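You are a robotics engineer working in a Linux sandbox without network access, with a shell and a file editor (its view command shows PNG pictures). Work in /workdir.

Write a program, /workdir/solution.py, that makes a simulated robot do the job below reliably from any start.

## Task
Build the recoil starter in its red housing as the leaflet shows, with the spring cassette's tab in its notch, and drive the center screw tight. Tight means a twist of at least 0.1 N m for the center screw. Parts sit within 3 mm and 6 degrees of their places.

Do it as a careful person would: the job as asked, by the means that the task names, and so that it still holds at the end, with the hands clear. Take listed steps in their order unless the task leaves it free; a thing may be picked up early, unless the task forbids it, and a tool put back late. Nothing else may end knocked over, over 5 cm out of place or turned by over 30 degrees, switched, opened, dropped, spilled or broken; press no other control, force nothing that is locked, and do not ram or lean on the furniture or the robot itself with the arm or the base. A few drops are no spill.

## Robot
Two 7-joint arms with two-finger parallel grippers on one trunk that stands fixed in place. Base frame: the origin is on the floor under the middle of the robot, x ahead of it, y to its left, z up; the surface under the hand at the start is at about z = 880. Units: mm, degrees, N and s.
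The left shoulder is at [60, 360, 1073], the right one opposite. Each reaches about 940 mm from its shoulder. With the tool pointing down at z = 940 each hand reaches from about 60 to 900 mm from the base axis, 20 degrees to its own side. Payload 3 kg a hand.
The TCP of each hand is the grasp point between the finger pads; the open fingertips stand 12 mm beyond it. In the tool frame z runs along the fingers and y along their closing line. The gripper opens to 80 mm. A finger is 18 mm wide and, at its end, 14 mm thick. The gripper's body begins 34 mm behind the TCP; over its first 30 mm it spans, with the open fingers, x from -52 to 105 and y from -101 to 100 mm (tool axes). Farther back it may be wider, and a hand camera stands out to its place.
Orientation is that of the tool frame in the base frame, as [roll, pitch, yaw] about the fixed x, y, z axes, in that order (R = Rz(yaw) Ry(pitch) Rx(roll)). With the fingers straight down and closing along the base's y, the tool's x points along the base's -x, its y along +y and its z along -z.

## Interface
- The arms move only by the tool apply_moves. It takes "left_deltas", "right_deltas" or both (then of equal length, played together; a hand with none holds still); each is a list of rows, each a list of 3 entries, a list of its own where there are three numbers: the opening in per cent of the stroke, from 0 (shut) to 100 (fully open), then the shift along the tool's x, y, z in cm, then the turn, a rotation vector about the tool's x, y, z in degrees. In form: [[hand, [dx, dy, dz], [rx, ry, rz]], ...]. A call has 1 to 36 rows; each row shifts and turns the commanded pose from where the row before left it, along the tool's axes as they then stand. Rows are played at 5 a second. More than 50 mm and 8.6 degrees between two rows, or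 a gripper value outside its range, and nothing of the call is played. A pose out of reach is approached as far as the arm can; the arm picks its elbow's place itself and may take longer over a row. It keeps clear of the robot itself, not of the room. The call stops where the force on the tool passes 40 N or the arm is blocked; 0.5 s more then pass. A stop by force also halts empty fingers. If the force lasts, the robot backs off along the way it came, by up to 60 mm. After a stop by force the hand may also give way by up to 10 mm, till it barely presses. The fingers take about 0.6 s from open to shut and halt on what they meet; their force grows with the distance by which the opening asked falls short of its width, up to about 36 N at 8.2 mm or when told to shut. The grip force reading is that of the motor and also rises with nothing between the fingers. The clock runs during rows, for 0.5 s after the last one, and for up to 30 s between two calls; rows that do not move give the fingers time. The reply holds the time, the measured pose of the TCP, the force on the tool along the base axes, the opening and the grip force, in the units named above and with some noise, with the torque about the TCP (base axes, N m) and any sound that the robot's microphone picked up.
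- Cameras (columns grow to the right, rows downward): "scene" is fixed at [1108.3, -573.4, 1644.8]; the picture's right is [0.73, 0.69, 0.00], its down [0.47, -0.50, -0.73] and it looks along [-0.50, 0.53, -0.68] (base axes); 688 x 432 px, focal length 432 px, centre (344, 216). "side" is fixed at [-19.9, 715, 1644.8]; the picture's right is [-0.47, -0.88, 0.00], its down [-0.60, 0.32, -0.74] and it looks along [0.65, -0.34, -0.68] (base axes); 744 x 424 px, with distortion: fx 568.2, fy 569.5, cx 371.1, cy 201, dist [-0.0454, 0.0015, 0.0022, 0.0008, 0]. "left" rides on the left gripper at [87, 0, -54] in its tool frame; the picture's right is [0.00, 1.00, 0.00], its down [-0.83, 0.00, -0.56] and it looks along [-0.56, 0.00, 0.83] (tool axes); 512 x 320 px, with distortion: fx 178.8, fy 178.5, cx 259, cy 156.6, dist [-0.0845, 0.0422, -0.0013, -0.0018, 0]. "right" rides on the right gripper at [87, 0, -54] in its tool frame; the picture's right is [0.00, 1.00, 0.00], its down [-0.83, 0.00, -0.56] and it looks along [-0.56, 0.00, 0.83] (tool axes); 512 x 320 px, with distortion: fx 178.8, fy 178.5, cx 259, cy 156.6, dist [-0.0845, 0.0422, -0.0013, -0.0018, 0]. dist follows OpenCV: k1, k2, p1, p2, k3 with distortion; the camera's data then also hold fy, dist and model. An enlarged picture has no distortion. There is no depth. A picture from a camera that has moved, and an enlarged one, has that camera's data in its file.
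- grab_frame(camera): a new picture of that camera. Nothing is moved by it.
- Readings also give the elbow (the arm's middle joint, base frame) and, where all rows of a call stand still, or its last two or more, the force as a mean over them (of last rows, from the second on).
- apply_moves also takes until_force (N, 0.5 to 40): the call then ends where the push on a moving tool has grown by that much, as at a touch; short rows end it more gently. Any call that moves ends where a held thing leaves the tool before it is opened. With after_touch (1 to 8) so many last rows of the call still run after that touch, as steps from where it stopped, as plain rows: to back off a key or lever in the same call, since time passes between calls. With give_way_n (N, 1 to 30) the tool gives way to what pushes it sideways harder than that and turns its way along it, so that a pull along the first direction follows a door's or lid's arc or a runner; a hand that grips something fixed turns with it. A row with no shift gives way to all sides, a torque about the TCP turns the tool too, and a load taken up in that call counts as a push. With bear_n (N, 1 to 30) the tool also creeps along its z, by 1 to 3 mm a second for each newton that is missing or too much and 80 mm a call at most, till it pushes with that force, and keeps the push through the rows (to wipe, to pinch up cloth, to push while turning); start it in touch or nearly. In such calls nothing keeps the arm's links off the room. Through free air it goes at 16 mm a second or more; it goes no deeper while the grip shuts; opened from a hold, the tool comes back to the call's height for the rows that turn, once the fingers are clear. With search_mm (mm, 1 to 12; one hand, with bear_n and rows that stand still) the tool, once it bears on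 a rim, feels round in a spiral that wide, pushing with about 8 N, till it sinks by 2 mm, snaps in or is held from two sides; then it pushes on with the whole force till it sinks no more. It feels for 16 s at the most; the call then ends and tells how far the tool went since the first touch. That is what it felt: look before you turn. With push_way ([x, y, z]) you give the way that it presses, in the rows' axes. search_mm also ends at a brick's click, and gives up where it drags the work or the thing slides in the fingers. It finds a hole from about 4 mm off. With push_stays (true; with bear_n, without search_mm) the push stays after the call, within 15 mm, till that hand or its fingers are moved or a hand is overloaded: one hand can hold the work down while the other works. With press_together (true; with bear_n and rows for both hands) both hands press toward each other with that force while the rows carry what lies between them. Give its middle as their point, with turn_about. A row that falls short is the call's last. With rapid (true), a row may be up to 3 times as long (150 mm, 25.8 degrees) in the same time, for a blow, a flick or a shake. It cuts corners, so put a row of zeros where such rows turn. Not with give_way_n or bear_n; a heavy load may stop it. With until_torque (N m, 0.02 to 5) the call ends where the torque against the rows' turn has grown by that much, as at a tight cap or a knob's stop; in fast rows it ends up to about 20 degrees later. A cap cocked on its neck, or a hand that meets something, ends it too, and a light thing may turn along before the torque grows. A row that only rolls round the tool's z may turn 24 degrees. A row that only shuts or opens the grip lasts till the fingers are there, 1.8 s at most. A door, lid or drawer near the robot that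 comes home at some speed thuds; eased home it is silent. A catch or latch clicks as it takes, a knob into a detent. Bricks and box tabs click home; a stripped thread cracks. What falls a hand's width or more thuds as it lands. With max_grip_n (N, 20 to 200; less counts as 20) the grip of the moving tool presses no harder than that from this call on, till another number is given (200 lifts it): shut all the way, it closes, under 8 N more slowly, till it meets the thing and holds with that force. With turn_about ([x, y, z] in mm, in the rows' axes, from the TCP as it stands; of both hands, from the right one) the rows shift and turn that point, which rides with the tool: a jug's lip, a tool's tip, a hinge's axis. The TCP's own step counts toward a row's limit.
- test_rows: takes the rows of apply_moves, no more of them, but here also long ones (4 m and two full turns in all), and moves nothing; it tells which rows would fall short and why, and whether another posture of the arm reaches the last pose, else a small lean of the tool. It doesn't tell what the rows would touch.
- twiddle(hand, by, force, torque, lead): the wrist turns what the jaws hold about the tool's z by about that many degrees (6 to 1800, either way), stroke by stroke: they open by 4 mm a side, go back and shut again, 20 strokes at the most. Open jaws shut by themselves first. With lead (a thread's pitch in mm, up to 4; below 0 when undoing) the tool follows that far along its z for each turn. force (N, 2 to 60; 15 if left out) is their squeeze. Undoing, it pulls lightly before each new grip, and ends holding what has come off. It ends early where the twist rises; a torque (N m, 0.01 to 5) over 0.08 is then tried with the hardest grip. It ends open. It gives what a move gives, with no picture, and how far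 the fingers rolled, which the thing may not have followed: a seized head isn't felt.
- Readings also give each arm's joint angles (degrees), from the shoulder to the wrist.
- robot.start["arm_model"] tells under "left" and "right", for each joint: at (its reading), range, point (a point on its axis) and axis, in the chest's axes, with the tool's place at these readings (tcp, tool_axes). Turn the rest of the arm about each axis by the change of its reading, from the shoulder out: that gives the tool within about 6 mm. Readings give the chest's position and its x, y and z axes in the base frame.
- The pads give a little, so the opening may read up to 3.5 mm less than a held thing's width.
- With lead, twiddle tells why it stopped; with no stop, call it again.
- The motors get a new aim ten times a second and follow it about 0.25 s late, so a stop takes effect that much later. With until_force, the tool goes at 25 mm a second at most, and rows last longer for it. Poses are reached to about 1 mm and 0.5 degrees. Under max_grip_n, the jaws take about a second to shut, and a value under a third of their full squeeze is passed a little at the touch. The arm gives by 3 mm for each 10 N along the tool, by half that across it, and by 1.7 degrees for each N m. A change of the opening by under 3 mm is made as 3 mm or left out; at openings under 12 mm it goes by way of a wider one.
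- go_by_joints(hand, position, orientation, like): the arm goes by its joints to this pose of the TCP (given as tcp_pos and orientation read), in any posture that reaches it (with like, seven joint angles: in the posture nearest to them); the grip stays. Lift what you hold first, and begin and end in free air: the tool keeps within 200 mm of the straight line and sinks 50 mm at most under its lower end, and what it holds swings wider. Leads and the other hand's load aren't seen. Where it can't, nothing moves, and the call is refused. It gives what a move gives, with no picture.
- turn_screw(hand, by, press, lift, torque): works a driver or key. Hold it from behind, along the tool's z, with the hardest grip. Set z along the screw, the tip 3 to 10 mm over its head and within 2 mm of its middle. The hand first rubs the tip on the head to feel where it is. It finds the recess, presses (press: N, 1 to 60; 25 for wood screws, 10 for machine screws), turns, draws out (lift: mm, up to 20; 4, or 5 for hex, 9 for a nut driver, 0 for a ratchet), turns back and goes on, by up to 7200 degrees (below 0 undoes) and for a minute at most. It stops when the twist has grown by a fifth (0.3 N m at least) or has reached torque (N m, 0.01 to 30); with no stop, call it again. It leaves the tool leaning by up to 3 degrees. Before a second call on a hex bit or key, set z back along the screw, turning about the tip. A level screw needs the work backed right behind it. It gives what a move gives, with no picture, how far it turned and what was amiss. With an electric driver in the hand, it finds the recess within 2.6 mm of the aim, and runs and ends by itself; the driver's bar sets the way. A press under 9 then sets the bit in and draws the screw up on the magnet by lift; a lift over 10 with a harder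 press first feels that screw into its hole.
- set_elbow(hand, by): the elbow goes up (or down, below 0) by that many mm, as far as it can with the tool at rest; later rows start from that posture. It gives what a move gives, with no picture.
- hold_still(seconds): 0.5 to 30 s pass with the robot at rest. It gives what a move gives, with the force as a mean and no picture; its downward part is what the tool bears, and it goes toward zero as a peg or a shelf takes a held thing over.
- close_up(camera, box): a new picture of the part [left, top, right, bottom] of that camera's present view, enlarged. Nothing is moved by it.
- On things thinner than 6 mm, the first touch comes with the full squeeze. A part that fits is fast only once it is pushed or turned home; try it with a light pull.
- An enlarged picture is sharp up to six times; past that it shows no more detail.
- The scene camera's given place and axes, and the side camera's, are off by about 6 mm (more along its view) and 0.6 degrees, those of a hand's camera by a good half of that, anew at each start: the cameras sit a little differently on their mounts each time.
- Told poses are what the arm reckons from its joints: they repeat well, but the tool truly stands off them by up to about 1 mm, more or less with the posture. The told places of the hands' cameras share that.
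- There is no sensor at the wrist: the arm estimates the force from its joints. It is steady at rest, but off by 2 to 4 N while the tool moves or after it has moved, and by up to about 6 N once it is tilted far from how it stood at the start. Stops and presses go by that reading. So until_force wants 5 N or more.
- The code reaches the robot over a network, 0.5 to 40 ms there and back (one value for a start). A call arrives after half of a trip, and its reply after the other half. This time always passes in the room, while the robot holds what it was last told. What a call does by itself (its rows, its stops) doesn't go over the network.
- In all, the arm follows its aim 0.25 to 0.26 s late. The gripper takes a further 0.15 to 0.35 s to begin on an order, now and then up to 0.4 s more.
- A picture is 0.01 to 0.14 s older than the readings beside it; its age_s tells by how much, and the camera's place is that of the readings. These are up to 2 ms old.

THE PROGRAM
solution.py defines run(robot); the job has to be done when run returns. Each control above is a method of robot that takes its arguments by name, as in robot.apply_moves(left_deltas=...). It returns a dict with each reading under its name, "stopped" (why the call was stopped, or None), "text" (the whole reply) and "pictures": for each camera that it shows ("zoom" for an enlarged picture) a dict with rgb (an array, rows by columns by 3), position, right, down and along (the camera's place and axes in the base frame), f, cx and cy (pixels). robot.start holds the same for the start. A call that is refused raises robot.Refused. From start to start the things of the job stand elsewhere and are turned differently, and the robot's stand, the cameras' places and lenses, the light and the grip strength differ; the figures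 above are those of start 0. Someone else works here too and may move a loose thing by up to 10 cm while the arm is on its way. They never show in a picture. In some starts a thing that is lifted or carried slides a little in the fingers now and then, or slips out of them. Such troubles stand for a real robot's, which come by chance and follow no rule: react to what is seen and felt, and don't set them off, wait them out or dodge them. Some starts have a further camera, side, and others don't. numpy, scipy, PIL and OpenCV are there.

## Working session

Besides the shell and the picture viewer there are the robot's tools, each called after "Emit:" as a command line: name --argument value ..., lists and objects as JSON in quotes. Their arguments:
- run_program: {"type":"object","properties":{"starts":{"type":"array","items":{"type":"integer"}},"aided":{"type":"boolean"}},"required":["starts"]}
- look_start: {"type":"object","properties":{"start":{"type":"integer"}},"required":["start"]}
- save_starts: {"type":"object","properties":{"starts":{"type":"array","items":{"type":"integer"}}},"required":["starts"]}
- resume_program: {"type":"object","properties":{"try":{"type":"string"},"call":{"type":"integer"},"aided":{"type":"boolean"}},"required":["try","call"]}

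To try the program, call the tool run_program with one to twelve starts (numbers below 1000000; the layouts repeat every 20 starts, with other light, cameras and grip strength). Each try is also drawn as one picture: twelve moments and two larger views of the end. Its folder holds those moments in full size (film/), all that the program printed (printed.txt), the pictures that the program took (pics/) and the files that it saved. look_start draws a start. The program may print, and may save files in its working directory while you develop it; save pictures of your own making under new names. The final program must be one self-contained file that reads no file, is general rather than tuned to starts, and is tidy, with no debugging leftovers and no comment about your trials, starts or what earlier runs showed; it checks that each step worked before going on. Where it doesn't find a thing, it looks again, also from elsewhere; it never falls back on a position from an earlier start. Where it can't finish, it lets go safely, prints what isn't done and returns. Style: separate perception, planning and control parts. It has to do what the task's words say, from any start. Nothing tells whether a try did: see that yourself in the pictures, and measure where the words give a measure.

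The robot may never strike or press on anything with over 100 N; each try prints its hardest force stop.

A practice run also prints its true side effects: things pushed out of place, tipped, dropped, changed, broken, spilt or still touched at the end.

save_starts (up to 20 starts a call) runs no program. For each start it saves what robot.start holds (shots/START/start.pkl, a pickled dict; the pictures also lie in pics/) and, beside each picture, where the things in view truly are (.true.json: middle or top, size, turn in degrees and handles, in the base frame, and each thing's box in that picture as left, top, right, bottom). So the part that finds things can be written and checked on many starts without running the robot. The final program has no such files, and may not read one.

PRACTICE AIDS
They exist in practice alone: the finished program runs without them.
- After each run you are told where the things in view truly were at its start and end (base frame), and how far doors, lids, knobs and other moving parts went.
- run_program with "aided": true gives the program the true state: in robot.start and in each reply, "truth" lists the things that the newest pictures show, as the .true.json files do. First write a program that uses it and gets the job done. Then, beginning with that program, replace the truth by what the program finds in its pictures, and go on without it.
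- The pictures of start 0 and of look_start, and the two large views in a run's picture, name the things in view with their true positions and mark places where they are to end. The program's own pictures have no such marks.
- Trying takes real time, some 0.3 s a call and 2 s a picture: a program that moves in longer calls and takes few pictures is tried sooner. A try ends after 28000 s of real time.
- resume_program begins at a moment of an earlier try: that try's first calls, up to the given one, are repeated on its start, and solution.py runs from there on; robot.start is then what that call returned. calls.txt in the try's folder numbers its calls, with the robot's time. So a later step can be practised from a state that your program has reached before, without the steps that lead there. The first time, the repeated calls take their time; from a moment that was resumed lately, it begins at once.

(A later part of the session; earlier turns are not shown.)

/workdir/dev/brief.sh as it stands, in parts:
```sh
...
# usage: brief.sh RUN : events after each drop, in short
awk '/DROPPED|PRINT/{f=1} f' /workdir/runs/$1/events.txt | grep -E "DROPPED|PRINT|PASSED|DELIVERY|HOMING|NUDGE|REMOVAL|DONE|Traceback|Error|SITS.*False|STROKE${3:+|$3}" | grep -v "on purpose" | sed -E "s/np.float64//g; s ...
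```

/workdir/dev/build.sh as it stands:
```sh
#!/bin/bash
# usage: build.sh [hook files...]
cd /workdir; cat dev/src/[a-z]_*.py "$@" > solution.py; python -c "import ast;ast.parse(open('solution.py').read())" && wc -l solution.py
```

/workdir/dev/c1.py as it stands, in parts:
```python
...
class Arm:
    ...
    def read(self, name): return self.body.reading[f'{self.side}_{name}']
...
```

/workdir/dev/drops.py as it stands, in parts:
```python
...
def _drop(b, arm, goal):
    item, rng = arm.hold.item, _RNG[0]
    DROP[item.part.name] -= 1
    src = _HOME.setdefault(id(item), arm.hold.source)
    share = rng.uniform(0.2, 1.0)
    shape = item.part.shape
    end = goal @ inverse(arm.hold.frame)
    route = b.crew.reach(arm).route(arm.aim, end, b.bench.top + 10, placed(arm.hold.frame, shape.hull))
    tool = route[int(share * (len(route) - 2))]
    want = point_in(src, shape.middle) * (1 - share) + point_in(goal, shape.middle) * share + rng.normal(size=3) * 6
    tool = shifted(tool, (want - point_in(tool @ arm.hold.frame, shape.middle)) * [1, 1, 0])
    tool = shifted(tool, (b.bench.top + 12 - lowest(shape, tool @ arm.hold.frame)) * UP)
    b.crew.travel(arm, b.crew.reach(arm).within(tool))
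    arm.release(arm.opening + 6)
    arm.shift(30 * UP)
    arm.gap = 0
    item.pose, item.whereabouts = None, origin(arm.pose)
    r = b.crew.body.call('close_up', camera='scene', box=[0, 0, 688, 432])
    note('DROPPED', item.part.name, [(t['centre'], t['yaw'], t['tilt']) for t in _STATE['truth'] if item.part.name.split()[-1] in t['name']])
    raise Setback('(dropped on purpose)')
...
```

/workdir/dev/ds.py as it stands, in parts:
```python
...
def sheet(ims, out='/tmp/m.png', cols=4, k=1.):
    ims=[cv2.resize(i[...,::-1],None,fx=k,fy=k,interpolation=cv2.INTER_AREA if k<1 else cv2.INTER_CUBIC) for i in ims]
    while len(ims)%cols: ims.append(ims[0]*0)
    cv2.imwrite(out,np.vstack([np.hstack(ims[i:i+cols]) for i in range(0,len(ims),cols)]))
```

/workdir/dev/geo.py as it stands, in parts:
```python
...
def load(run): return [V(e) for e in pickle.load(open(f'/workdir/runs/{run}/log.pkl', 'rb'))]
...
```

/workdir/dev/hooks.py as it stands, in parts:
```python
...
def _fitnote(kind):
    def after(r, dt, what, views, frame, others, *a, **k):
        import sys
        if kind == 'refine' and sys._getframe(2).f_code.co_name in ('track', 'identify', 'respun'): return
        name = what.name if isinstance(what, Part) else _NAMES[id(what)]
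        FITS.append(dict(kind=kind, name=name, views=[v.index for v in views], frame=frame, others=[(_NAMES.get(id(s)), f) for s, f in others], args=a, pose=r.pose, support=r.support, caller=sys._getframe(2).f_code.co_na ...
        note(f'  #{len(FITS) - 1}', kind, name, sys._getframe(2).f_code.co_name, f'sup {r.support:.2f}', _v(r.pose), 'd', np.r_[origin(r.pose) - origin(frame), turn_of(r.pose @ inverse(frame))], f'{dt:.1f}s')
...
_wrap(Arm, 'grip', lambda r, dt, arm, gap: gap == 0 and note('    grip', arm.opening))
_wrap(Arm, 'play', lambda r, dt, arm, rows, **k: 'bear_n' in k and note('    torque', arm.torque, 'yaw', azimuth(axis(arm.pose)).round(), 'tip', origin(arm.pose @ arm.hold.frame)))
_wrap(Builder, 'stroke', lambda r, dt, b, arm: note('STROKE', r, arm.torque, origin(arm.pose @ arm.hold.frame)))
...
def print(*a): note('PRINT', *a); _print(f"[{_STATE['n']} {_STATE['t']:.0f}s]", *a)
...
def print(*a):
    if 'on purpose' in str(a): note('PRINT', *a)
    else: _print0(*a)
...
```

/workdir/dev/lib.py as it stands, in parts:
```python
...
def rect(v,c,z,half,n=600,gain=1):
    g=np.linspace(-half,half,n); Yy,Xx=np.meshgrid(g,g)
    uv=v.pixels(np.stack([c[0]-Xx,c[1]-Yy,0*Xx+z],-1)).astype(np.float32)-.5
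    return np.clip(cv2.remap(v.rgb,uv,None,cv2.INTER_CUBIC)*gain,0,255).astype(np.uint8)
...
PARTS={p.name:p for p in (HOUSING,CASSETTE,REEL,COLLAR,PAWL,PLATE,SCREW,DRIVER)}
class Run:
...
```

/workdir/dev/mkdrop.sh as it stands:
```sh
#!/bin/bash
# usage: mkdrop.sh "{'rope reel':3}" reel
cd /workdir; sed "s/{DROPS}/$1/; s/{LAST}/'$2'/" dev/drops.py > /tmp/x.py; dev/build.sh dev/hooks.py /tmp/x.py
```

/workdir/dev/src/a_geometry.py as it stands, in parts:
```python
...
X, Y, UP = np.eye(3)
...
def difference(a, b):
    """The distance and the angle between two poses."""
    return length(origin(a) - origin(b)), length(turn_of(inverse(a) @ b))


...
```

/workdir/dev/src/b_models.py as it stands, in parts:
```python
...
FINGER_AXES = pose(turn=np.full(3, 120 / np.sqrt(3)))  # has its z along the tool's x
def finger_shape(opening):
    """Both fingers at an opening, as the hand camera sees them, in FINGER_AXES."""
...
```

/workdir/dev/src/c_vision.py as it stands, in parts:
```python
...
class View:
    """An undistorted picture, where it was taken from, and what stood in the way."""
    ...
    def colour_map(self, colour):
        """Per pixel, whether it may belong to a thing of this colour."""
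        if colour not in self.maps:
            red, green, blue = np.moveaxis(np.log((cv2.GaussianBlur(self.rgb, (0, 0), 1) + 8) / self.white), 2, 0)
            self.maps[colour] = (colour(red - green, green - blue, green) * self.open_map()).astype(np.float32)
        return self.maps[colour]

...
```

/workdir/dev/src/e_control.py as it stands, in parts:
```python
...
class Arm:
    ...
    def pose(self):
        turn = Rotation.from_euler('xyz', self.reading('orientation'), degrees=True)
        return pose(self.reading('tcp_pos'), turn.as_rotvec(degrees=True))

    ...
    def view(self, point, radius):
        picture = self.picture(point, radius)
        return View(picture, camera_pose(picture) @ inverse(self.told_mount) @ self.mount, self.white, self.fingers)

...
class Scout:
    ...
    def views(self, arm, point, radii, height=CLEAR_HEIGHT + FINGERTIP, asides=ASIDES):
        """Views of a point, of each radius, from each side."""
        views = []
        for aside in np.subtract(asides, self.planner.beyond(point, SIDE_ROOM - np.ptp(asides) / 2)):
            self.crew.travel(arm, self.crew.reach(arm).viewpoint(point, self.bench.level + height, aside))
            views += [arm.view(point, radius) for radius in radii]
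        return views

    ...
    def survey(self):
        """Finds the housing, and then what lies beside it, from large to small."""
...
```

Emit:
run_program --starts '[105,106,107]' --aided true

```text
start 105: the program ran to its end; ended at 3 s after 2 calls; force stops 0; side effects: none; picture: runs/029_start105/film.png
truly, at the start (base frame, mm): spring cassette middle [785.0, 268.0, 894.0], turned -35.0 degrees; rope reel middle [768.0, 162.0, 902.0], turned -70.0 degrees; starter pawl middle [772.0, -172.0, 902.0], turned -90.0 degrees; starter pawl middle [772.0, -220.0, 902.0], turned -90.0 degrees; friction collar middle [838.0, -210.0, 894.0], turned -90.0 degrees; friction plate middle [840.0, -300.0, 894.0], turned -90.0 degrees; starter housing middle [777.0, -1.0, 915.0], turned -90.0 degrees; starter job board middle [768.0, -20.0, 903.0], turned -90.0 degrees; cross screwdriver middle [694.0, -248.0, 904.0], turned -90.0 degrees; tire inflator pressure dial middle [922.0, 5.0, 940.0], turned to 0.0 degrees (shut 0.0, open 120.0)
truly, at the end (base frame, mm): spring cassette middle [785.0, 268.0, 894.0], turned -35.0 degrees; rope reel middle [768.0, 162.0, 902.0], turned -70.0 degrees; starter pawl middle [772.0, -172.0, 902.0], turned -90.0 degrees; starter pawl middle [772.0, -220.0, 902.0], turned -90.0 degrees; friction collar middle [838.0, -210.0, 894.0], turned -90.0 degrees; friction plate middle [840.0, -300.0, 894.0], turned -90.0 degrees; cross screwdriver middle [694.0, -248.0, 904.0], turned -90.0 degrees; starter leaflet middle [622.0, 631.0, 1013.0], turned -78.0 degrees; maple block middle [770.0, -590.0, 915.0], turned 100.0 degrees; starter job board middle [768.0, -20.0, 903.0], turned -90.0 degrees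; starter housing middle [777.0, -1.0, 915.0], turned -90.0 degrees
truly, parts that move: tire inflator pressure dial turns from 0 (shut) to 120 (open) degrees: 0 at the start, 0 to 0 on the way, 0 at the end; measuring drawer slides from 0 (shut) to 352 (open) mm: 0 at the start, 0 to 0 on the way, 0 at the end; spanners drawer slides from 0 (shut) to 352 (open) mm: 0 at the start, 0 to 0 on the way, 0 at the end
olution.py", line 1812, in withdraw
    self.crew.park(arm)
    ~~~~~~~~~~~~~~^^^^^
  File "solution.py", line 1639, in park
    self.travel(arm, place, alone=False)
    ~~~~~~~~~~~^^^^^^^^^^^^^^^^^^^^^^^^^
  File "solution.py", line 1628, in travel
    stopped = self.cross(arm, tool)
  File "solution.py", line 1618, in cross
    stopped = sum(difference(arm.aim, leg[-1])) > 1.5 and arm.move(*leg, **options)
                                                          ~~~~~~~~^^^^^^^^^^^^^^^^^
  File "solution.py", line 1501, in move
    stopped = self.play([self.row(origin(change), turn_of(change)) for change in changes], chunk[-1], **options)
  File "solution.py", line 2051, in new
    r = old(*a, **k); after(r, time.process_time() - t0, *a, **k); return r
                      ~~~~~^^^^^^^^^^^^^^^^^^^^^^^^^^^^^^^^^^^^^^
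TypeError: <lambda>() takes 4 positional arguments but 5 were given

start 106: the program ran to its end; ended at 4 s after 2 calls; force stops 0; side effects: none; picture: runs/029_start106/film.png
truly, at the start (base frame, mm): spring cassette middle [785.0, 268.0, 894.0], turned -35.0 degrees; rope reel middle [768.0, 162.0, 902.0], turned -70.0 degrees; starter pawl middle [772.0, -172.0, 902.0], turned -90.0 degrees; starter pawl middle [772.0, -220.0, 902.0], turned -90.0 degrees; friction collar middle [838.0, -210.0, 894.0], turned -90.0 degrees; friction plate middle [840.0, -300.0, 894.0], turned -90.0 degrees; starter housing middle [777.0, -1.0, 915.0], turned -90.0 degrees; cross screwdriver middle [694.0, -248.0, 904.0], turned -90.0 degrees; starter job board middle [768.0, -20.0, 903.0], turned -90.0 degrees; tire inflator pressure dial middle [922.0, 5.0, 940.0], turned to 0.0 degrees (shut 0.0, open 120.0); tire inflator start button middle [929.0, -50.0, 928.0], slid to -0.0 (shut 0.0, open 4.0)
truly, at the end (base frame, mm): spring cassette middle [785.0, 268.0, 894.0], turned -35.0 degrees; rope reel middle [768.0, 162.0, 902.0], turned -70.0 degrees; starter pawl middle [772.0, -172.0, 902.0], turned -90.0 degrees; starter pawl middle [772.0, -220.0, 902.0], turned -90.0 degrees; friction collar middle [838.0, -210.0, 894.0], turned -90.0 degrees; friction plate middle [840.0, -300.0, 894.0], turned -90.0 degrees; cross screwdriver middle [694.0, -248.0, 904.0], turned -90.0 degrees; starter leaflet middle [682.0, 620.0, 1013.0], turned -78.0 degrees; maple block middle [770.0, -590.0, 915.0], turned 100.0 degrees; starter job board middle [768.0, -20.0, 903.0], turned -90.0 degrees; starter housing middle [777.0, -1.0, 915.0], turned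 -90.0 degrees; spanners drawer middle [580.0, -480.0, 670.0], slid to 0.0 (shut 0.0, open 352.0); measuring drawer middle [579.0, 480.0, 670.0], slid to 0.0 (shut 0.0, open 352.0)
truly, parts that move: tire inflator pressure dial turns from 0 (shut) to 120 (open) degrees: 0 at the start, 0 to 0 on the way, 0 at the end; tire inflator start button slides from 0 (shut) to 4 (open) mm: -0 at the start, -0 to -0 on the way, -0 at the end; measuring drawer slides from 0 (shut) to 352 (open) mm: 0 at the start, 0 to 0 on the way, 0 at the end; spanners drawer slides from 0 (shut) to 352 (open) mm: 0 at the start, 0 to 0 on the way, 0 at the end
olution.py", line 1812, in withdraw
    self.crew.park(arm)
    ~~~~~~~~~~~~~~^^^^^
  File "solution.py", line 1639, in park
    self.travel(arm, place, alone=False)
    ~~~~~~~~~~~^^^^^^^^^^^^^^^^^^^^^^^^^
  File "solution.py", line 1628, in travel
    stopped = self.cross(arm, tool)
  File "solution.py", line 1618, in cross
    stopped = sum(difference(arm.aim, leg[-1])) > 1.5 and arm.move(*leg, **options)
                                                          ~~~~~~~~^^^^^^^^^^^^^^^^^
  File "solution.py", line 1501, in move
    stopped = self.play([self.row(origin(change), turn_of(change)) for change in changes], chunk[-1], **options)
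  File "solution.py", line 2051, in new
    r = old(*a, **k); after(r, time.process_time() - t0, *a, **k); return r
                      ~~~~~^^^^^^^^^^^^^^^^^^^^^^^^^^^^^^^^^^^^^^
TypeError: <lambda>() takes 4 positional arguments but 5 were given

start 107: the program ran to its end; ended at 4 s after 2 calls; force stops 0; side effects: none; picture: runs/029_start107/film.png
truly, at the start (base frame, mm): spring cassette middle [785.0, 268.0, 894.0], turned -35.0 degrees; rope reel middle [768.0, 162.0, 902.0], turned -70.0 degrees; starter pawl middle [772.0, -172.0, 902.0], turned -90.0 degrees; starter pawl middle [772.0, -220.0, 902.0], turned -90.0 degrees; friction collar middle [838.0, -210.0, 894.0], turned -90.0 degrees; friction plate middle [840.0, -300.0, 894.0], turned -90.0 degrees; cross screwdriver middle [694.0, -248.0, 904.0], turned -90.0 degrees; starter housing middle [777.0, -1.0, 915.0], turned -90.0 degrees; maple block middle [770.0, -590.0, 915.0], turned 100.0 degrees; starter job board middle [768.0, -20.0, 903.0], turned -90.0 degrees
truly, at the end (base frame, mm): spring cassette middle [785.0, 268.0, 894.0], turned -35.0 degrees; rope reel middle [768.0, 162.0, 902.0], turned -70.0 degrees; starter pawl middle [772.0, -172.0, 902.0], turned -90.0 degrees; starter pawl middle [772.0, -220.0, 902.0], turned -90.0 degrees; friction collar middle [838.0, -210.0, 894.0], turned -90.0 degrees; friction plate middle [840.0, -300.0, 894.0], turned -90.0 degrees; cross screwdriver middle [694.0, -248.0, 904.0], turned -90.0 degrees; starter leaflet middle [713.0, 595.0, 1013.0], turned -70.0 degrees; maple block middle [770.0, -590.0, 915.0], turned 100.0 degrees; starter job board middle [768.0, -20.0, 903.0], turned -90.0 degrees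; starter housing middle [777.0, -1.0, 915.0], turned -90.0 degrees; spanners drawer middle [580.0, -480.0, 670.0], slid to 0.0 (shut 0.0, open 352.0); measuring drawer middle [579.0, 480.0, 670.0], slid to 0.0 (shut 0.0, open 352.0)
truly, parts that move: measuring drawer slides from 0 (shut) to 352 (open) mm: 0 at the start, 0 to 0 on the way, 0 at the end; spanners drawer slides from 0 (shut) to 352 (open) mm: 0 at the start, 0 to 0 on the way, 0 at the end
olution.py", line 1812, in withdraw
    self.crew.park(arm)
    ~~~~~~~~~~~~~~^^^^^
  File "solution.py", line 1639, in park
    self.travel(arm, place, alone=False)
    ~~~~~~~~~~~^^^^^^^^^^^^^^^^^^^^^^^^^
  File "solution.py", line 1628, in travel
    stopped = self.cross(arm, tool)
  File "solution.py", line 1618, in cross
    stopped = sum(difference(arm.aim, leg[-1])) > 1.5 and arm.move(*leg, **options)
                                                          ~~~~~~~~^^^^^^^^^^^^^^^^^
  File "solution.py", line 1501, in move
    stopped = self.play([self.row(origin(change), turn_of(change)) for change in changes], chunk[-1], **options)
  File "solution.py", line 2051, in new
    r = old(*a, **k); after(r, time.process_time() - t0, *a, **k); return r
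                      ~~~~~^^^^^^^^^^^^^^^^^^^^^^^^^^^^^^^^^^^^^^
TypeError: <lambda>() takes 4 positional arguments but 5 were given
```

```bash
cd /workdir; sed -i "s/lambda r, dt, arm, rows, \*\*k: 'bear_n'/lambda r, dt, arm, rows, *a, **k: 'bear_n'/" dev/hooks.py; dev/mkdrop.sh "{'friction collar':2,'pawl':3,'friction plate':2,'center screw':2,'screwdriver':1}" back; python3 -m pyflakes solution.py 2>&1 | head
```

```text
2154 solution.py
python3.13: No module named pyflakes
```

Emit:
run_program --starts '[105]' --aided true

```text
start 105: the program crashed; ended at 512 s after 299 calls; force stops 0; side effects: none; picture: runs/030_start105/film.png
truly, at the start (base frame, mm): spring cassette middle [785.0, 268.0, 894.0], turned -35.0 degrees; rope reel middle [768.0, 162.0, 902.0], turned -70.0 degrees; starter pawl middle [772.0, -172.0, 902.0], turned -90.0 degrees; starter pawl middle [772.0, -220.0, 902.0], turned -90.0 degrees; friction collar middle [838.0, -210.0, 894.0], turned -90.0 degrees; friction plate middle [840.0, -300.0, 894.0], turned -90.0 degrees; starter housing middle [777.0, -1.0, 915.0], turned -90.0 degrees; starter job board middle [768.0, -20.0, 903.0], turned -90.0 degrees; cross screwdriver middle [694.0, -248.0, 904.0], turned -90.0 degrees; tire inflator pressure dial middle [922.0, 5.0, 940.0], turned to 0.0 degrees (shut 0.0, open 120.0)
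truly, at the end (base frame, mm): spring cassette middle [764.0, -21.0, 899.0], turned -89.0 degrees; rope reel middle [769.0, -20.0, 917.0], turned -91.0 degrees; starter pawl middle [817.0, 22.0, 909.0], turned 19.0 degrees; starter pawl middle [772.0, -220.0, 902.0], turned -90.0 degrees; friction collar middle [768.0, -20.0, 932.0], turned -23.0 degrees; friction plate middle [840.0, -300.0, 894.0], turned -90.0 degrees; cross screwdriver middle [694.0, -248.0, 904.0], turned -90.0 degrees; starter leaflet middle [622.0, 631.0, 1013.0], turned -78.0 degrees; maple block middle [770.0, -590.0, 915.0], turned 100.0 degrees; starter job board middle [768.0, -20.0, 903.0], turned -90.0 degrees; starter housing middle [777.0, -1.0, 915.0], turned -90.0 degrees
truly, parts that move: tire inflator pressure dial turns from 0 (shut) to 120 (open) degrees: 0 at the start, 0 to 0 on the way, 0 at the end; measuring drawer slides from 0 (shut) to 352 (open) mm: 0 at the start, 0 to 0 on the way, 0 at the end; spanners drawer slides from 0 (shut) to 352 (open) mm: 0 at the start, 0 to 0 on the way, 0 at the end; tire inflator start button slides from 0 (shut) to 4 (open) mm: -0 at the start, -0 to -0 on the way, -0 at the end; locks drawer slides from 0 (shut) to 352 (open) mm: 0 at the start, 0 to 0 on the way, 0 at the end; bronze bushing slides from 0 (shut) to 17 (open) mm: 0 at the start, 0 to 0 on the way, 0 at the end
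[298 502s] STOPPED the pawl cannot be taken as it lies
Traceback (most recent call last):
  File "solution.py", line 2096, in run
    pickle.dump(dict(views=LOG, fits=FITS), open('log.pkl', 'wb')); open('events.txt', 'w').write('\n'.join(EVENTS) + '\n')
    ~~~~~~~~~~~^^^^^^^^^^^^^^^^^^^^^^^^^^^^^^^^^^^^^^^^^^^^^^^^^^^
_pickle.PicklingError: Can't pickle <class '<run_path>.Shape'>: import of module '<run_path>' failed
```

```bash
cd /workdir; sed -i "s/args=a, pose=r.pose/args=() if kind == 'identify' else a, pose=r.pose/" dev/hooks.py; sed -i 's/share = rng.uniform(0.2, 1.0)/share = rng.uniform(0.2, 1.0)\n    if item.part in (PAWL, SCREW) and 0.55 < share < 0.85: share -= 0.35/' dev/drops.py; dev/mkdrop.sh "{'friction collar':2,'pawl':3,'friction plate':2,'center screw':2,'screwdriver':1}" back; cat runs/030_start105/printed.txt | head -8 | cut -c1-150; ls runs/030_start105/pics | tail -4
```

```text
2155 solution.py
[298 502s] STOPPED the pawl cannot be taken as it lies
Traceback (most recent call last):
  File "solution.py", line 2096, in run
    pickle.dump(dict(views=LOG, fits=FITS), open('log.pkl', 'wb')); open('events.txt', 'w').write('\n'.join(EVENTS) + '\n')
333_zoom.json
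333_zoom.png
336_zoom.json
336_zoom.png
```

Emit:
run_program --starts '[106,107]' --aided true

```text
start 106: the program ran to its end; ended at 2356 s after 1379 calls; force stops 0; side effects: none; picture: runs/031_start106/film.png
truly, at the start (base frame, mm): spring cassette middle [785.0, 268.0, 894.0], turned -35.0 degrees; rope reel middle [768.0, 162.0, 902.0], turned -70.0 degrees; starter pawl middle [772.0, -172.0, 902.0], turned -90.0 degrees; starter pawl middle [772.0, -220.0, 902.0], turned -90.0 degrees; friction collar middle [838.0, -210.0, 894.0], turned -90.0 degrees; friction plate middle [840.0, -300.0, 894.0], turned -90.0 degrees; starter housing middle [777.0, -1.0, 915.0], turned -90.0 degrees; cross screwdriver middle [694.0, -248.0, 904.0], turned -90.0 degrees; starter job board middle [768.0, -20.0, 903.0], turned -90.0 degrees; tire inflator pressure dial middle [922.0, 5.0, 940.0], turned to 0.0 degrees (shut 0.0, open 120.0); tire inflator start button middle [929.0, -50.0, 928.0], slid to -0.0 (shut 0.0, open 4.0)
truly, at the end (base frame, mm): spring cassette middle [764.0, -20.0, 899.0], turned -90.0 degrees; rope reel middle [769.0, -20.0, 917.0], turned -91.0 degrees; starter pawl middle [767.0, -2.0, 927.0], turned 92.0 degrees; starter pawl middle [771.0, -39.0, 927.0], turned -91.0 degrees; friction collar middle [769.0, -20.0, 932.0], turned -140.0 degrees; friction plate middle [769.0, -20.0, 943.0], turned -96.0 degrees; cross screwdriver middle [694.0, -249.0, 902.0], turned -88.0 degrees; starter leaflet middle [682.0, 620.0, 1013.0], turned -78.0 degrees; maple block middle [770.0, -590.0, 915.0], turned 100.0 degrees; starter job board middle [768.0, -20.0, 903.0], turned -90.0 degrees; starter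 housing middle [777.0, -1.0, 915.0], turned -90.0 degrees
truly, parts that move: tire inflator pressure dial turns from 0 (shut) to 120 (open) degrees: 0 at the start, 0 to 0 on the way, 0 at the end; tire inflator start button slides from 0 (shut) to 4 (open) mm: -0 at the start, -0 to -0 on the way, -0 at the end; measuring drawer slides from 0 (shut) to 352 (open) mm: 0 at the start, 0 to 0 on the way, 0 at the end; spanners drawer slides from 0 (shut) to 352 (open) mm: 0 at the start, 0 to 0 on the way, 0 at the end; locks drawer slides from 0 (shut) to 352 (open) mm: 0 at the start, 0 to 0 on the way, 0 at the end; bronze bushing slides from 0 (shut) to 17 (open) mm: 0 at the start, 0 to 0 on the way, 0 at the end
[120 215s] Trying again: the spring cassette does not sit in its place.
[329 510s] Trying again: the pawl slipped out of the fingers.
[350 542s] Trying again: the pawl slipped out of the fingers.
[486 772s] Trying again: the fingers did not get a hold on the pawl.
[784 1177s] Trying again: the center screw slipped out of the fingers.
[826 1250s] Trying again: the center screw is no longer where it was.
[865 1308s] Trying again: the center screw is no longer where it was.
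[890 1362s] Trying again: the center screw slipped out of the fingers.
[1102 1837s] Trying again: the screwdriver is no longer where it was.
[1116 1864s] Trying again: the screwdriver is no longer where it was.
[1130 1891s] Trying again: the screwdriver is no longer where it was.
[1144 1917s] Trying again: the screwdriver is no longer where it was.
[1158 1943s] Trying again: the screwdriver is no longer where it was.
[1172 1971s] Trying again: the screwdriver is no longer where it was.
[1186 1998s] Trying again: the screwdriver is no longer where it was.
[1200 2024s] Trying again: the screwdriver is no longer where it was.
[1214 2050s] Trying again: the screwdriver is no longer where it was.
[1229 2078s] Trying again: the screwdriver is no longer where it was.
[1243 2105s] Trying again: the screwdriver is no longer where it was.
[1257 2133s] Trying again: the screwdriver is no longer where it was.
[1271 2159s] Trying again: the screwdriver is no longer where it was.
[1285 2186s] Trying again: the screwdriver is no longer where it was.
[1299 2214s] Trying again: the screwdriver is no longer where it was.
[1313 2241s] Trying again: the screwdriver is no longer where it was.
[1327 2267s] Trying again: the screwdriver is no longer where it was.
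[1341 2294s] Trying again: the screwdriver is no longer where it was.
[1378 2352s] built

start 107: the program ran to its end; ended at 3445 s after 1648 calls; force stops 0; side effects: none; picture: runs/031_start107/film.png
truly, at the start (base frame, mm): spring cassette middle [785.0, 268.0, 894.0], turned -35.0 degrees; rope reel middle [768.0, 162.0, 902.0], turned -70.0 degrees; starter pawl middle [772.0, -172.0, 902.0], turned -90.0 degrees; starter pawl middle [772.0, -220.0, 902.0], turned -90.0 degrees; friction collar middle [838.0, -210.0, 894.0], turned -90.0 degrees; friction plate middle [840.0, -300.0, 894.0], turned -90.0 degrees; cross screwdriver middle [694.0, -248.0, 904.0], turned -90.0 degrees; starter housing middle [777.0, -1.0, 915.0], turned -90.0 degrees; maple block middle [770.0, -590.0, 915.0], turned 100.0 degrees; starter job board middle [768.0, -20.0, 903.0], turned -90.0 degrees
truly, at the end (base frame, mm): spring cassette middle [764.0, -20.0, 899.0], turned -91.0 degrees; rope reel middle [769.0, -20.0, 917.0], turned -91.0 degrees; starter pawl middle [772.0, -172.0, 902.0], turned -90.0 degrees; starter pawl middle [772.0, -220.0, 902.0], turned -90.0 degrees; friction collar middle [838.0, -210.0, 894.0], turned -90.0 degrees; friction plate middle [840.0, -300.0, 894.0], turned -90.0 degrees; cross screwdriver middle [694.0, -248.0, 904.0], turned -90.0 degrees; starter leaflet middle [713.0, 595.0, 1013.0], turned -70.0 degrees; maple block middle [770.0, -590.0, 915.0], turned 100.0 degrees; starter job board middle [768.0, -20.0, 903.0], turned -90.0 degrees; starter housing middle [777.0, -1.0, 915.0], turned -90.0 degrees
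truly, parts that move: measuring drawer slides from 0 (shut) to 352 (open) mm: 0 at the start, 0 to 0 on the way, 0 at the end; spanners drawer slides from 0 (shut) to 352 (open) mm: 0 at the start, 0 to 0 on the way, 0 at the end; tire inflator pressure dial turns from 0 (shut) to 120 (open) degrees: 0 at the start, 0 to 0 on the way, 0 at the end; tire inflator start button slides from 0 (shut) to 4 (open) mm: -0 at the start, -0 to -0 on the way, -0 at the end; locks drawer slides from 0 (shut) to 352 (open) mm: 0 at the start, 0 to 0 on the way, 0 at the end; bronze bushing slides from 0 (shut) to 17 (open) mm: 0 at the start, 0 to 0 on the way, 0 at the end
[113 254s] Trying again: the spring cassette is no longer where it was.
[195 362s] Trying again: the spring cassette does not go in.
[256 450s] Trying again: the spring cassette does not sit in its place.
[351 594s] Trying again: the friction collar is no longer where it was.
[444 783s] Trying again: the fingers did not get a hold on the friction collar.
[537 972s] Trying again: the right hand was stopped on its way.
[647 1203s] Trying again: the left hand was stopped on its way.
[810 1612s] Trying again: the friction collar is no longer where it was.
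[921 1862s] Trying again: the friction collar is no longer where it was.
[1014 2066s] Trying again: the fingers did not get a hold on the friction collar.
[1096 2251s] Trying again: the friction collar is no longer where it was.
[1210 2491s] Trying again: the friction collar is no longer where it was.
[1292 2653s] Trying again: the friction collar is no longer where it was.
[1436 2939s] Trying again: the friction collar is no longer where it was.
[1570 3259s] Trying again: the friction collar is no longer where it was.
[1647 3432s] STOPPED the friction collar cannot be taken as it lies
```

```bash
cd /workdir; grep -E "identify .* examine|DROPPED|PRINT|DELIVERY|REMOVAL|NUDGE|SITS|INSERTED|close_on|! apply" runs/031_start107/events.txt | grep -v "force on the tool changed" | sed -E 's/ +/ /g; s/identify//; s/examine//; s/np.float64//g; s/spring |rope |friction |center //g; s/ d \[.*//' | cut -c1-150 | awk -F'[[ ]' '$2>100 && $2<470'
```

```text
[102 230s] #366  screw  sup 0.43 [800.1, 41.7, 908.1, -53.6, -35.0, -103.7]
[106 238s] #393  screw  sup 0.72 [783.8, 256.1, 884.8, -0.0, -0.0, 0.0]
[110 246s] #402  cassette  sup 0.75 [788.5, 272.2, 888.6, -0.0, -0.1, 54.2]
[110 246s] DELIVERY cassette ('left', 56, [-0.8, 0.0, 17.5, 0.0, 175.0, -0.0], 'cost', 10.4, 'goal', [768.6, -19.7, 893.8, -0.1, -0.1, 0.0], 'twist', 
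[113 254s] #403 track cassette close_on sup 0.08 [788.3, 272.0, 888.4, -0.1, -0.1, 54.0]
[113 254s] PRINT Trying again: the cassette is no longer where it was.
[118 258s] #424  cassette  sup 0.29 [816.4, 282.9, 910.4, -45.5, -39.0, -1.3]
[124 272s] #439  cassette  sup 0.77 [703.3, 246.1, 888.8, -0.1, 0.1, 59.4]
[124 272s] DELIVERY cassette ('left', 56, [-0.6, 0.6, 17.5, 67.1, 162.0, -2.9], 'cost', 10.0, 'goal', [768.6, -19.7, 893.8, -0.1, -0.1, 0.0], 'twist',
[127 279s] #440 track cassette close_on sup 0.71 [704.3, 246.6, 888.8, 0.3, -0.0, 58.2]
[195 362s] PRINT Trying again: the cassette does not go in.
[207 378s] #475  cassette  sup 0.81 [706.0, 246.6, 889.1, -0.0, 0.2, 61.5]
[207 378s] DELIVERY cassette ('left', 56, [-0.4, 0.7, 17.5, 87.8, 152.1, -3.8], 'cost', 10.2, 'goal', [768.1, -19.6, 894.1, -0.0, 0.1, 0.0], 'twist', 
[210 388s] #476 track cassette close_on sup 0.79 [706.9, 246.8, 888.9, -0.2, -0.3, 59.7]
[246 436s] INSERTED cassette [0. 0.7 4.2] [-1.8, -3.6, -0.9]
[256 450s] SITS cassette False [-0.3, 0.2, 1.9, -0.9, 2.9, 5.8]
[256 450s] PRINT Trying again: the cassette does not sit in its place.
[260 454s] #494  cassette  sup 0.75 [769.0, -20.1, 895.4, -2.2, 3.7, 5.7]
[260 454s] DELIVERY cassette ('right', 56, [-0.8, -0.2, 17.5, -22.8, 173.5, 1.0], 'cost', 10.9, 'goal', [767.9, -19.8, 894.3, 0.0, 0.1, 0.0], 'twist',
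[263 460s] #495 track cassette close_on sup 0.73 [768.5, -20.1, 895.7, -1.9, 3.8, 5.4]
[285 491s] INSERTED cassette [0.6 0.2 0.1] [0.3, 0.6, 2.0]
[294 498s] SITS cassette True [0.8, -0.0, 0.0, 0.4, -1.1, 0.0]
[299 508s] #507  reel  sup 0.92 [768.1, 162.2, 889.3, -0.0, -0.0, -159.2]
[299 508s] DELIVERY reel ('left', 57.8, [0.7, -0.2, 28.5, -177.6, 23.4, 7.8], 'cost', 3.2, 'goal', [768.4, -20.3, 903.8, 0.0, 0.1, 179.8], 'twist', (1
[302 514s] #508 track reel close_on sup 0.93 [768.5, 162.4, 889.7, 0.2, -0.2, -159.2]
[319 538s] INSERTED reel [0.5 0. 0.5] [-4.2, -2.6, 2.3]
[329 553s] SITS reel True [-0.4, 0.3, 0.2, -0.2, 0.3, -0.5]
[334 562s] #534  collar  sup 0.50 [680.4, 259.2, 889.5, -84.2, -0.0, -159.1]
[340 574s] #555  collar  sup 0.44 [692.1, 374.1, 898.8, 26.3, -126.2, 12.7]
[344 581s] #576  collar  sup 0.36 [695.4, 380.9, 892.5, 122.4, -41.8, 90.5]
[348 588s] #597  collar  sup 0.68 [673.9, 232.6, 897.5, -78.6, -0.0, -161.9]
[348 588s] DELIVERY collar ('left', 22.9, [0.7, -0.0, 15.1, -173.9, 0.0, 46.6], 'cost', 16.0, 'goal', [768.4, -19.5, 927.3, 0.0, 0.1, 150.0], 'twist',
[351 594s] #598 track collar close_on sup 0.21 [674.9, 232.6, 897.9, -78.4, 0.1, -162.0]
[351 594s] PRINT Trying again: the collar is no longer where it was.
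[356 599s] #619  collar  sup 0.36 [683.9, 244.1, 884.6, 86.2, -0.0, 158.0]
[362 611s] #640  collar  sup 0.49 [678.5, 401.1, 903.7, 21.5, -124.3, 11.0]
[366 618s] #661  collar  sup 0.59 [675.0, 427.9, 894.5, 21.8, -126.5, 10.7]
[370 626s] #682  collar  sup 0.41 [676.5, 183.6, 897.2, -90.8, -0.2, -155.2]
[374 636s] #703  collar  sup 0.11 [844.7, 423.2, 901.8, -61.8, -10.6, -149.3]
[378 644s] #718  collar  sup 0.55 [671.8, 237.3, 900.9, -79.8, -0.1, -161.2]
[382 652s] #739  collar  sup 0.33 [712.9, 4.2, 939.3, 9.9, -89.6, 9.9]
[388 664s] #760  collar  sup 0.61 [668.9, 237.6, 905.9, 0.1, -126.7, 0.1]
[392 673s] #781  collar  sup 0.37 [686.4, 405.4, 889.2, 21.7, -127.8, 10.3]
[396 681s] #802  collar  sup 0.31 [679.2, 184.0, 890.7, -86.3, -0.1, -157.9]
[400 690s] #823  collar  sup 0.39 [383.5, 88.7, 894.6, -119.9, -0.0, -134.3]
[404 698s] #844  collar  sup 0.31 [385.5, 161.4, 891.9, 0.2, -94.6, 0.2]
[411 716s] #865  collar  sup 0.41 [720.0, -45.5, 930.7, 28.8, -118.8, 16.1]
[415 724s] #886  collar  sup 0.26 [696.1, -175.7, 912.6, 65.8, -2.4, 163.3]
[420 736s] #907  collar  sup 0.09 [767.0, 28.4, 907.9, -0.0, 0.0, -0.0]
[424 744s] #928  collar  sup 0.31 [678.3, 228.8, 892.7, 0.2, -123.7, 0.1]
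[428 752s] #949  collar  sup 0.28 [679.8, 172.9, 891.6, -93.9, -0.0, -153.5]
[433 762s] #970  collar  sup 0.15 [760.2, -157.7, 909.8, -84.6, -84.7, -57.8]
[433 762s] DELIVERY collar ('left', 22.9, [2.6, -0.0, 4.9, -0.0, -40.0, -0.0], 'cost', 15.3, 'goal', [543.4, -0.1, 1012.0, 26.5, -83.7, 98.7], 'twist'
[437 773s] #971 track collar close_on sup 0.65 [666.7, 235.6, 908.4, 0.1, -124.1, 0.0]
[444 783s] PRINT Trying again: the fingers did not get a hold on the collar.
[449 787s] #992  collar  sup 0.65 [670.7, 236.1, 904.3, 0.3, -120.0, 0.1]
[455 799s] #1007  collar  sup 0.37 [678.5, 430.7, 870.5, -75.3, -13.1, -143.5]
[459 806s] #1028  collar  sup 0.31 [678.3, 181.8, 894.3, -93.5, -0.1, -153.7]
[463 816s] #1049  collar  sup 0.10 [826.1, 415.2, 894.9, 12.6, -89.4, 12.6]
[467 824s] #1070  collar  sup 0.39 [691.3, 364.3, 905.3, 21.5, -123.8, 11.1]
```

```bash
cd /workdir; grep -E "identify .* examine|guess|calibrate" runs/031_start107/events.txt | sed -E 's/ +/ /g; s/identify//; s/examine//; s/spring |rope |friction |center //g; s/ d \[.*//' | cut -c1-170 | awk -F'[[ ]' '$2<108'; cat > /tmp/a.py <<'EOF'
exec(open('/workdir/dev/dropset.py').read())
r=Run('031_start107'); ims=[]
for i in range(3,6):
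    print(i,r.views[i]['tags'][:3])
for i in (3,4):
    v=r.view(i); ims+=[v.rgb.astype(np.uint8),np.dstack([v.colour_map(c)*255 for c in (ivory,silver,yellow)]).astype(np.uint8)]; print(v.white)
sheet(ims,cols=2)
EOF
OMP_NUM_THREADS=1 python3 /tmp/a.py
```

```text
[6 5s] calibrate sup 0.86 [187. 195.5 204.5] [-2.5, -2.5, -3.6, -0.0, -0.2, -0.2] 0.5s
[12 10s] calibrate sup 0.88 [200. 207. 216.5] [-2.6, -1.8, 0.3, 0.4, 0.1, 0.4] 0.5s
[12 10s] guess housing scene [([589.0, 1192.0, 884.0], 31, 0.45), ([777.0, -12.0, 891.0], 0, 0.33), ([1739.0, 692.0, 963.0], 94, 0.27)] 0.8s
[14 15s] guess housing 0 [([769.0, -20.0, 888.0], 0, 0.53)] 0.3s
[21 21s] #6  housing  sup 0.93 [768.6, -19.7, 888.8, -0.1, -0.1, 0.0]
[27 34s] guess screwdriver 3 [] 0.0s
[27 34s] guess screwdriver 4 [([694.0, -349.0, 895.0], 87, 0.7), ([682.0, -34.0, 893.0], 87, 0.4)] 0.6s
[31 39s] #13  screwdriver  sup 0.85 [693.6, -348.5, 895.0, -66.6, -66.8, -70.7]
[31 39s] guess reel 3 [([770.0, 161.0, 885.0], 0, 0.69)] 0.4s
[31 39s] guess reel 4 [([702.0, -211.0, 980.0], 95, 0.23)] 0.2s
[36 47s] #20  reel  sup 0.88 [768.0, 162.2, 889.2, -0.1, -0.0, 20.7]
[36 47s] guess cassette 3 [([788.0, 271.0, 891.0], 0, 0.72), ([802.0, 89.0, 944.0], 94, 0.5), ([680.0, 191.0, 936.0], 86, 0.5)] 2.4s
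[36 47s] guess cassette 4 [([692.0, -198.0, 949.0], 86, 0.44), ([685.0, -298.0, 923.0], 85, 0.29), ([779.0, 3.0, 921.0], 133, 0.28)] 1.5s
[40 57s] #41  cassette  sup 0.77 [788.4, 271.8, 888.7, 0.0, -0.1, 54.9]
[40 57s] guess plate 3 [([910.0, 43.0, 910.0], 41, 0.32), ([1025.0, 413.0, 893.0], 127, 0.31)] 0.5s
[40 57s] guess plate 4 [([842.0, -302.0, 887.0], 0, 0.65), ([819.0, -170.0, 942.0], 48, 0.34), ([816.0, -284.0, 929.0], 87, 0.31)] 1.4s
[45 72s] #50  plate  sup 0.82 [840.1, -300.2, 888.3, -0.0, 0.1, -0.0]
[45 72s] guess pawl 3 [([896.0, 370.0, 894.0], 45, 0.48), ([905.0, 404.0, 888.0], 101, 0.47), ([1042.0, 383.0, 885.0], 44, 0.39)] 1.7s
[45 72s] guess pawl 4 [([764.0, -220.0, 899.0], 0, 0.59), ([957.0, -146.0, 885.0], 90, 0.4), ([716.0, -348.0, 909.0], 42, 0.32)] 3.4s
[49 83s] #63  pawl  sup 0.88 [762.8, -219.8, 901.7, 0.0, -0.0, -0.1]
[49 83s] guess pawl 3 [([896.0, 370.0, 894.0], 45, 0.48), ([905.0, 404.0, 888.0], 101, 0.47), ([1042.0, 383.0, 885.0], 44, 0.39)] 1.7s
[49 83s] guess pawl 4 [([957.0, -146.0, 885.0], 90, 0.4), ([716.0, -348.0, 909.0], 42, 0.32), ([867.0, -117.0, 897.0], 48, 0.32)] 3.1s
[54 98s] #96  pawl  sup 0.42 [901.1, 389.5, 889.6, 17.8, -24.3, -89.6]
[58 108s] #129  pawl  sup 0.46 [905.0, 422.6, 890.1, 0.0, -0.0, 3.4]
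[63 121s] #162  pawl  sup 0.21 [713.2, -356.0, 894.7, -30.1, -27.2, 6.5]
[67 132s] #195  pawl  sup 0.24 [880.4, -106.0, 881.9, -35.3, -43.4, 85.3]
[67 132s] guess collar 3 [([675.0, 177.0, 902.0], 90, 0.64), ([682.0, 273.0, 888.0], 86, 0.48), ([762.0, 126.0, 926.0], 63, 0.37)] 2.1s
[67 132s] guess collar 4 [([847.0, -209.0, 879.0], 0, 0.63), ([760.0, -288.0, 914.0], 105, 0.47), ([698.0, -181.0, 931.0], 83, 0.45)] 2.1s
[72 151s] #216  collar  sup 0.33 [679.3, 180.0, 892.6, -95.0, -0.0, -152.9]
[77 163s] #237  collar  sup 0.64 [838.2, -210.1, 888.7, 0.0, 0.0, 0.0]
[82 175s] #258  collar  sup 0.67 [675.3, 248.6, 897.5, 83.6, -1.2, 157.8]
[82 175s] guess screw 3 [([767.0, 244.0, 885.0], 0, 0.63), ([947.0, 418.0, 871.0], 0, 0.61), ([770.0, -6.0, 943.0], 46, 0.6)] 2.4s
[82 175s] guess screw 4 [([767.0, -25.0, 926.0], 0, 0.65), ([696.0, -346.0, 870.0], 80, 0.35), ([752.0, -282.0, 915.0], 22, 0.33)] 2.3s
[87 191s] #285  screw  sup 0.60 [768.4, -19.6, 923.2, 0.0, -0.0, -0.0]
[92 204s] #312  screw  sup 0.30 [774.2, 247.6, 881.0, 4.5, -17.7, -0.7]
[97 216s] #339  screw  sup 0.49 [767.6, -17.8, 923.3, 9.1, 2.3, 0.2]
[102 230s] #366  screw  sup 0.43 [800.1, 41.7, 908.1, -53.6, -35.0, -103.7]
[106 238s] #393  screw  sup 0.72 [783.8, 256.1, 884.8, -0.0, -0.0, 0.0]
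3 ['overview', 'survey', 'find_kit']
4 ['overview', 'survey', 'find_kit']
5 ['examine', 'pick_out', 'survey']
[187.  195.5 204.5]
[200.  207.  216.5]
```

View /tmp/m.png

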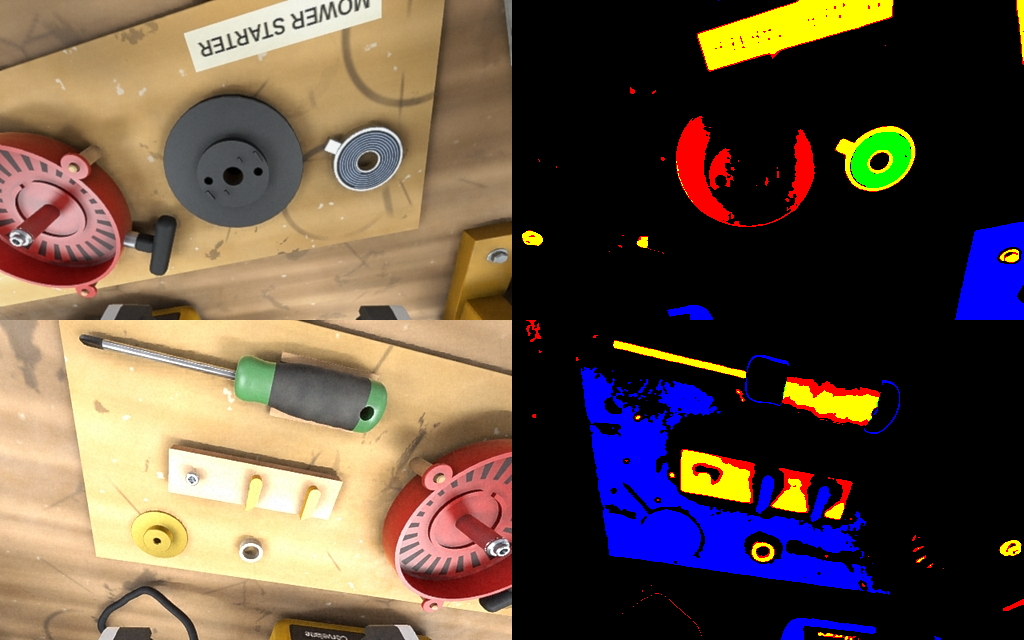

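```bash
cd /workdir; cat > dev/survey.py <<'EOF'
exec(open('/workdir/dev/dropset.py').read())
HOME={'housing':[pose((768,-20,889))],'screwdriver':[pose((693,-348,896),(-67.3,-67,-71))],'rope reel':[pose((768,162,889),20*UP)],'spring cassette':[pose((788,271,889),54*UP)],
 'friction plate':[pose((840,-300,889))],'pawl':[pose((761.5,-172,902)),pose((761.5,-220,902))],'friction collar':[pose((838,-210,889))],'center screw':[pose((768,-270,893))]}
def surveys():
    if os.path.exists('/tmp/surveys.pkl'): return pickle.load(open('/tmp/surveys.pkl','rb'))
    out={}
    for d in sorted(glob.glob('runs/0*_start*')):
        try: r=Run(d[5:]); r.views[5]['tags']
        except Exception: continue
        W=[e for e in r.views if e['tags'][:2]==['overview','survey'] or e['tags'][0]=='survey']
        if len(W)<2: continue
        near={}
        for f in r.fits:
            if f['kind']=='identify' and f['name'] in HOME:
                for j,T in enumerate(HOME[f['name']]):
                    if difference(T,f['pose'])[0]<4: near.setdefault((f['name'],j),([r.views[i] for i in f['views']],f['frame']))
        out[int(d.split('start')[1])]=dict(name=r.name,wide=W[:2],near=near)
    pickle.dump(out,open('/tmp/surveys.pkl','wb')); return out
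def mk(e,gain=1.):
    rgb=np.clip(cv2.imdecode(e['jpg'],1)*gain,0,255); w=np.minimum((e['white']-8)*gain,255)+8
    return View(dict(rgb=rgb,f=e['f'],cx=e['centre'][0],cy=e['centre'][1]),e['camera'],w,[(finger_shape(e['opening']),e['tool']@FINGER_AXES)])
def known(part):
    O=[]
    for n,L in HOME.items():
        if n==part.name: break
        O+=[(PARTS[n].shape,T) for T in L]
    return O
EOF
cat > /tmp/a.py <<'EOF'
exec(open('/workdir/dev/survey.py').read())
S=surveys(); print(sorted(S)); ims=[]
for s,d in sorted(S.items()):
    v=mk(d['wide'][1]); im=rect(v,(790,-235),900,100,170); cv2.putText(im,str(s),(2,12),0,.45,(0,0,255)); ims.append(im)
sheet(ims,cols=7)
EOF
OMP_NUM_THREADS=1 python3 /tmp/a.py
```

```text
[0, 2, 11, 12, 13, 14, 15, 16, 17, 18, 20, 21, 22, 23, 24, 25, 26, 27, 100, 101, 102, 103, 104, 106, 107]
```

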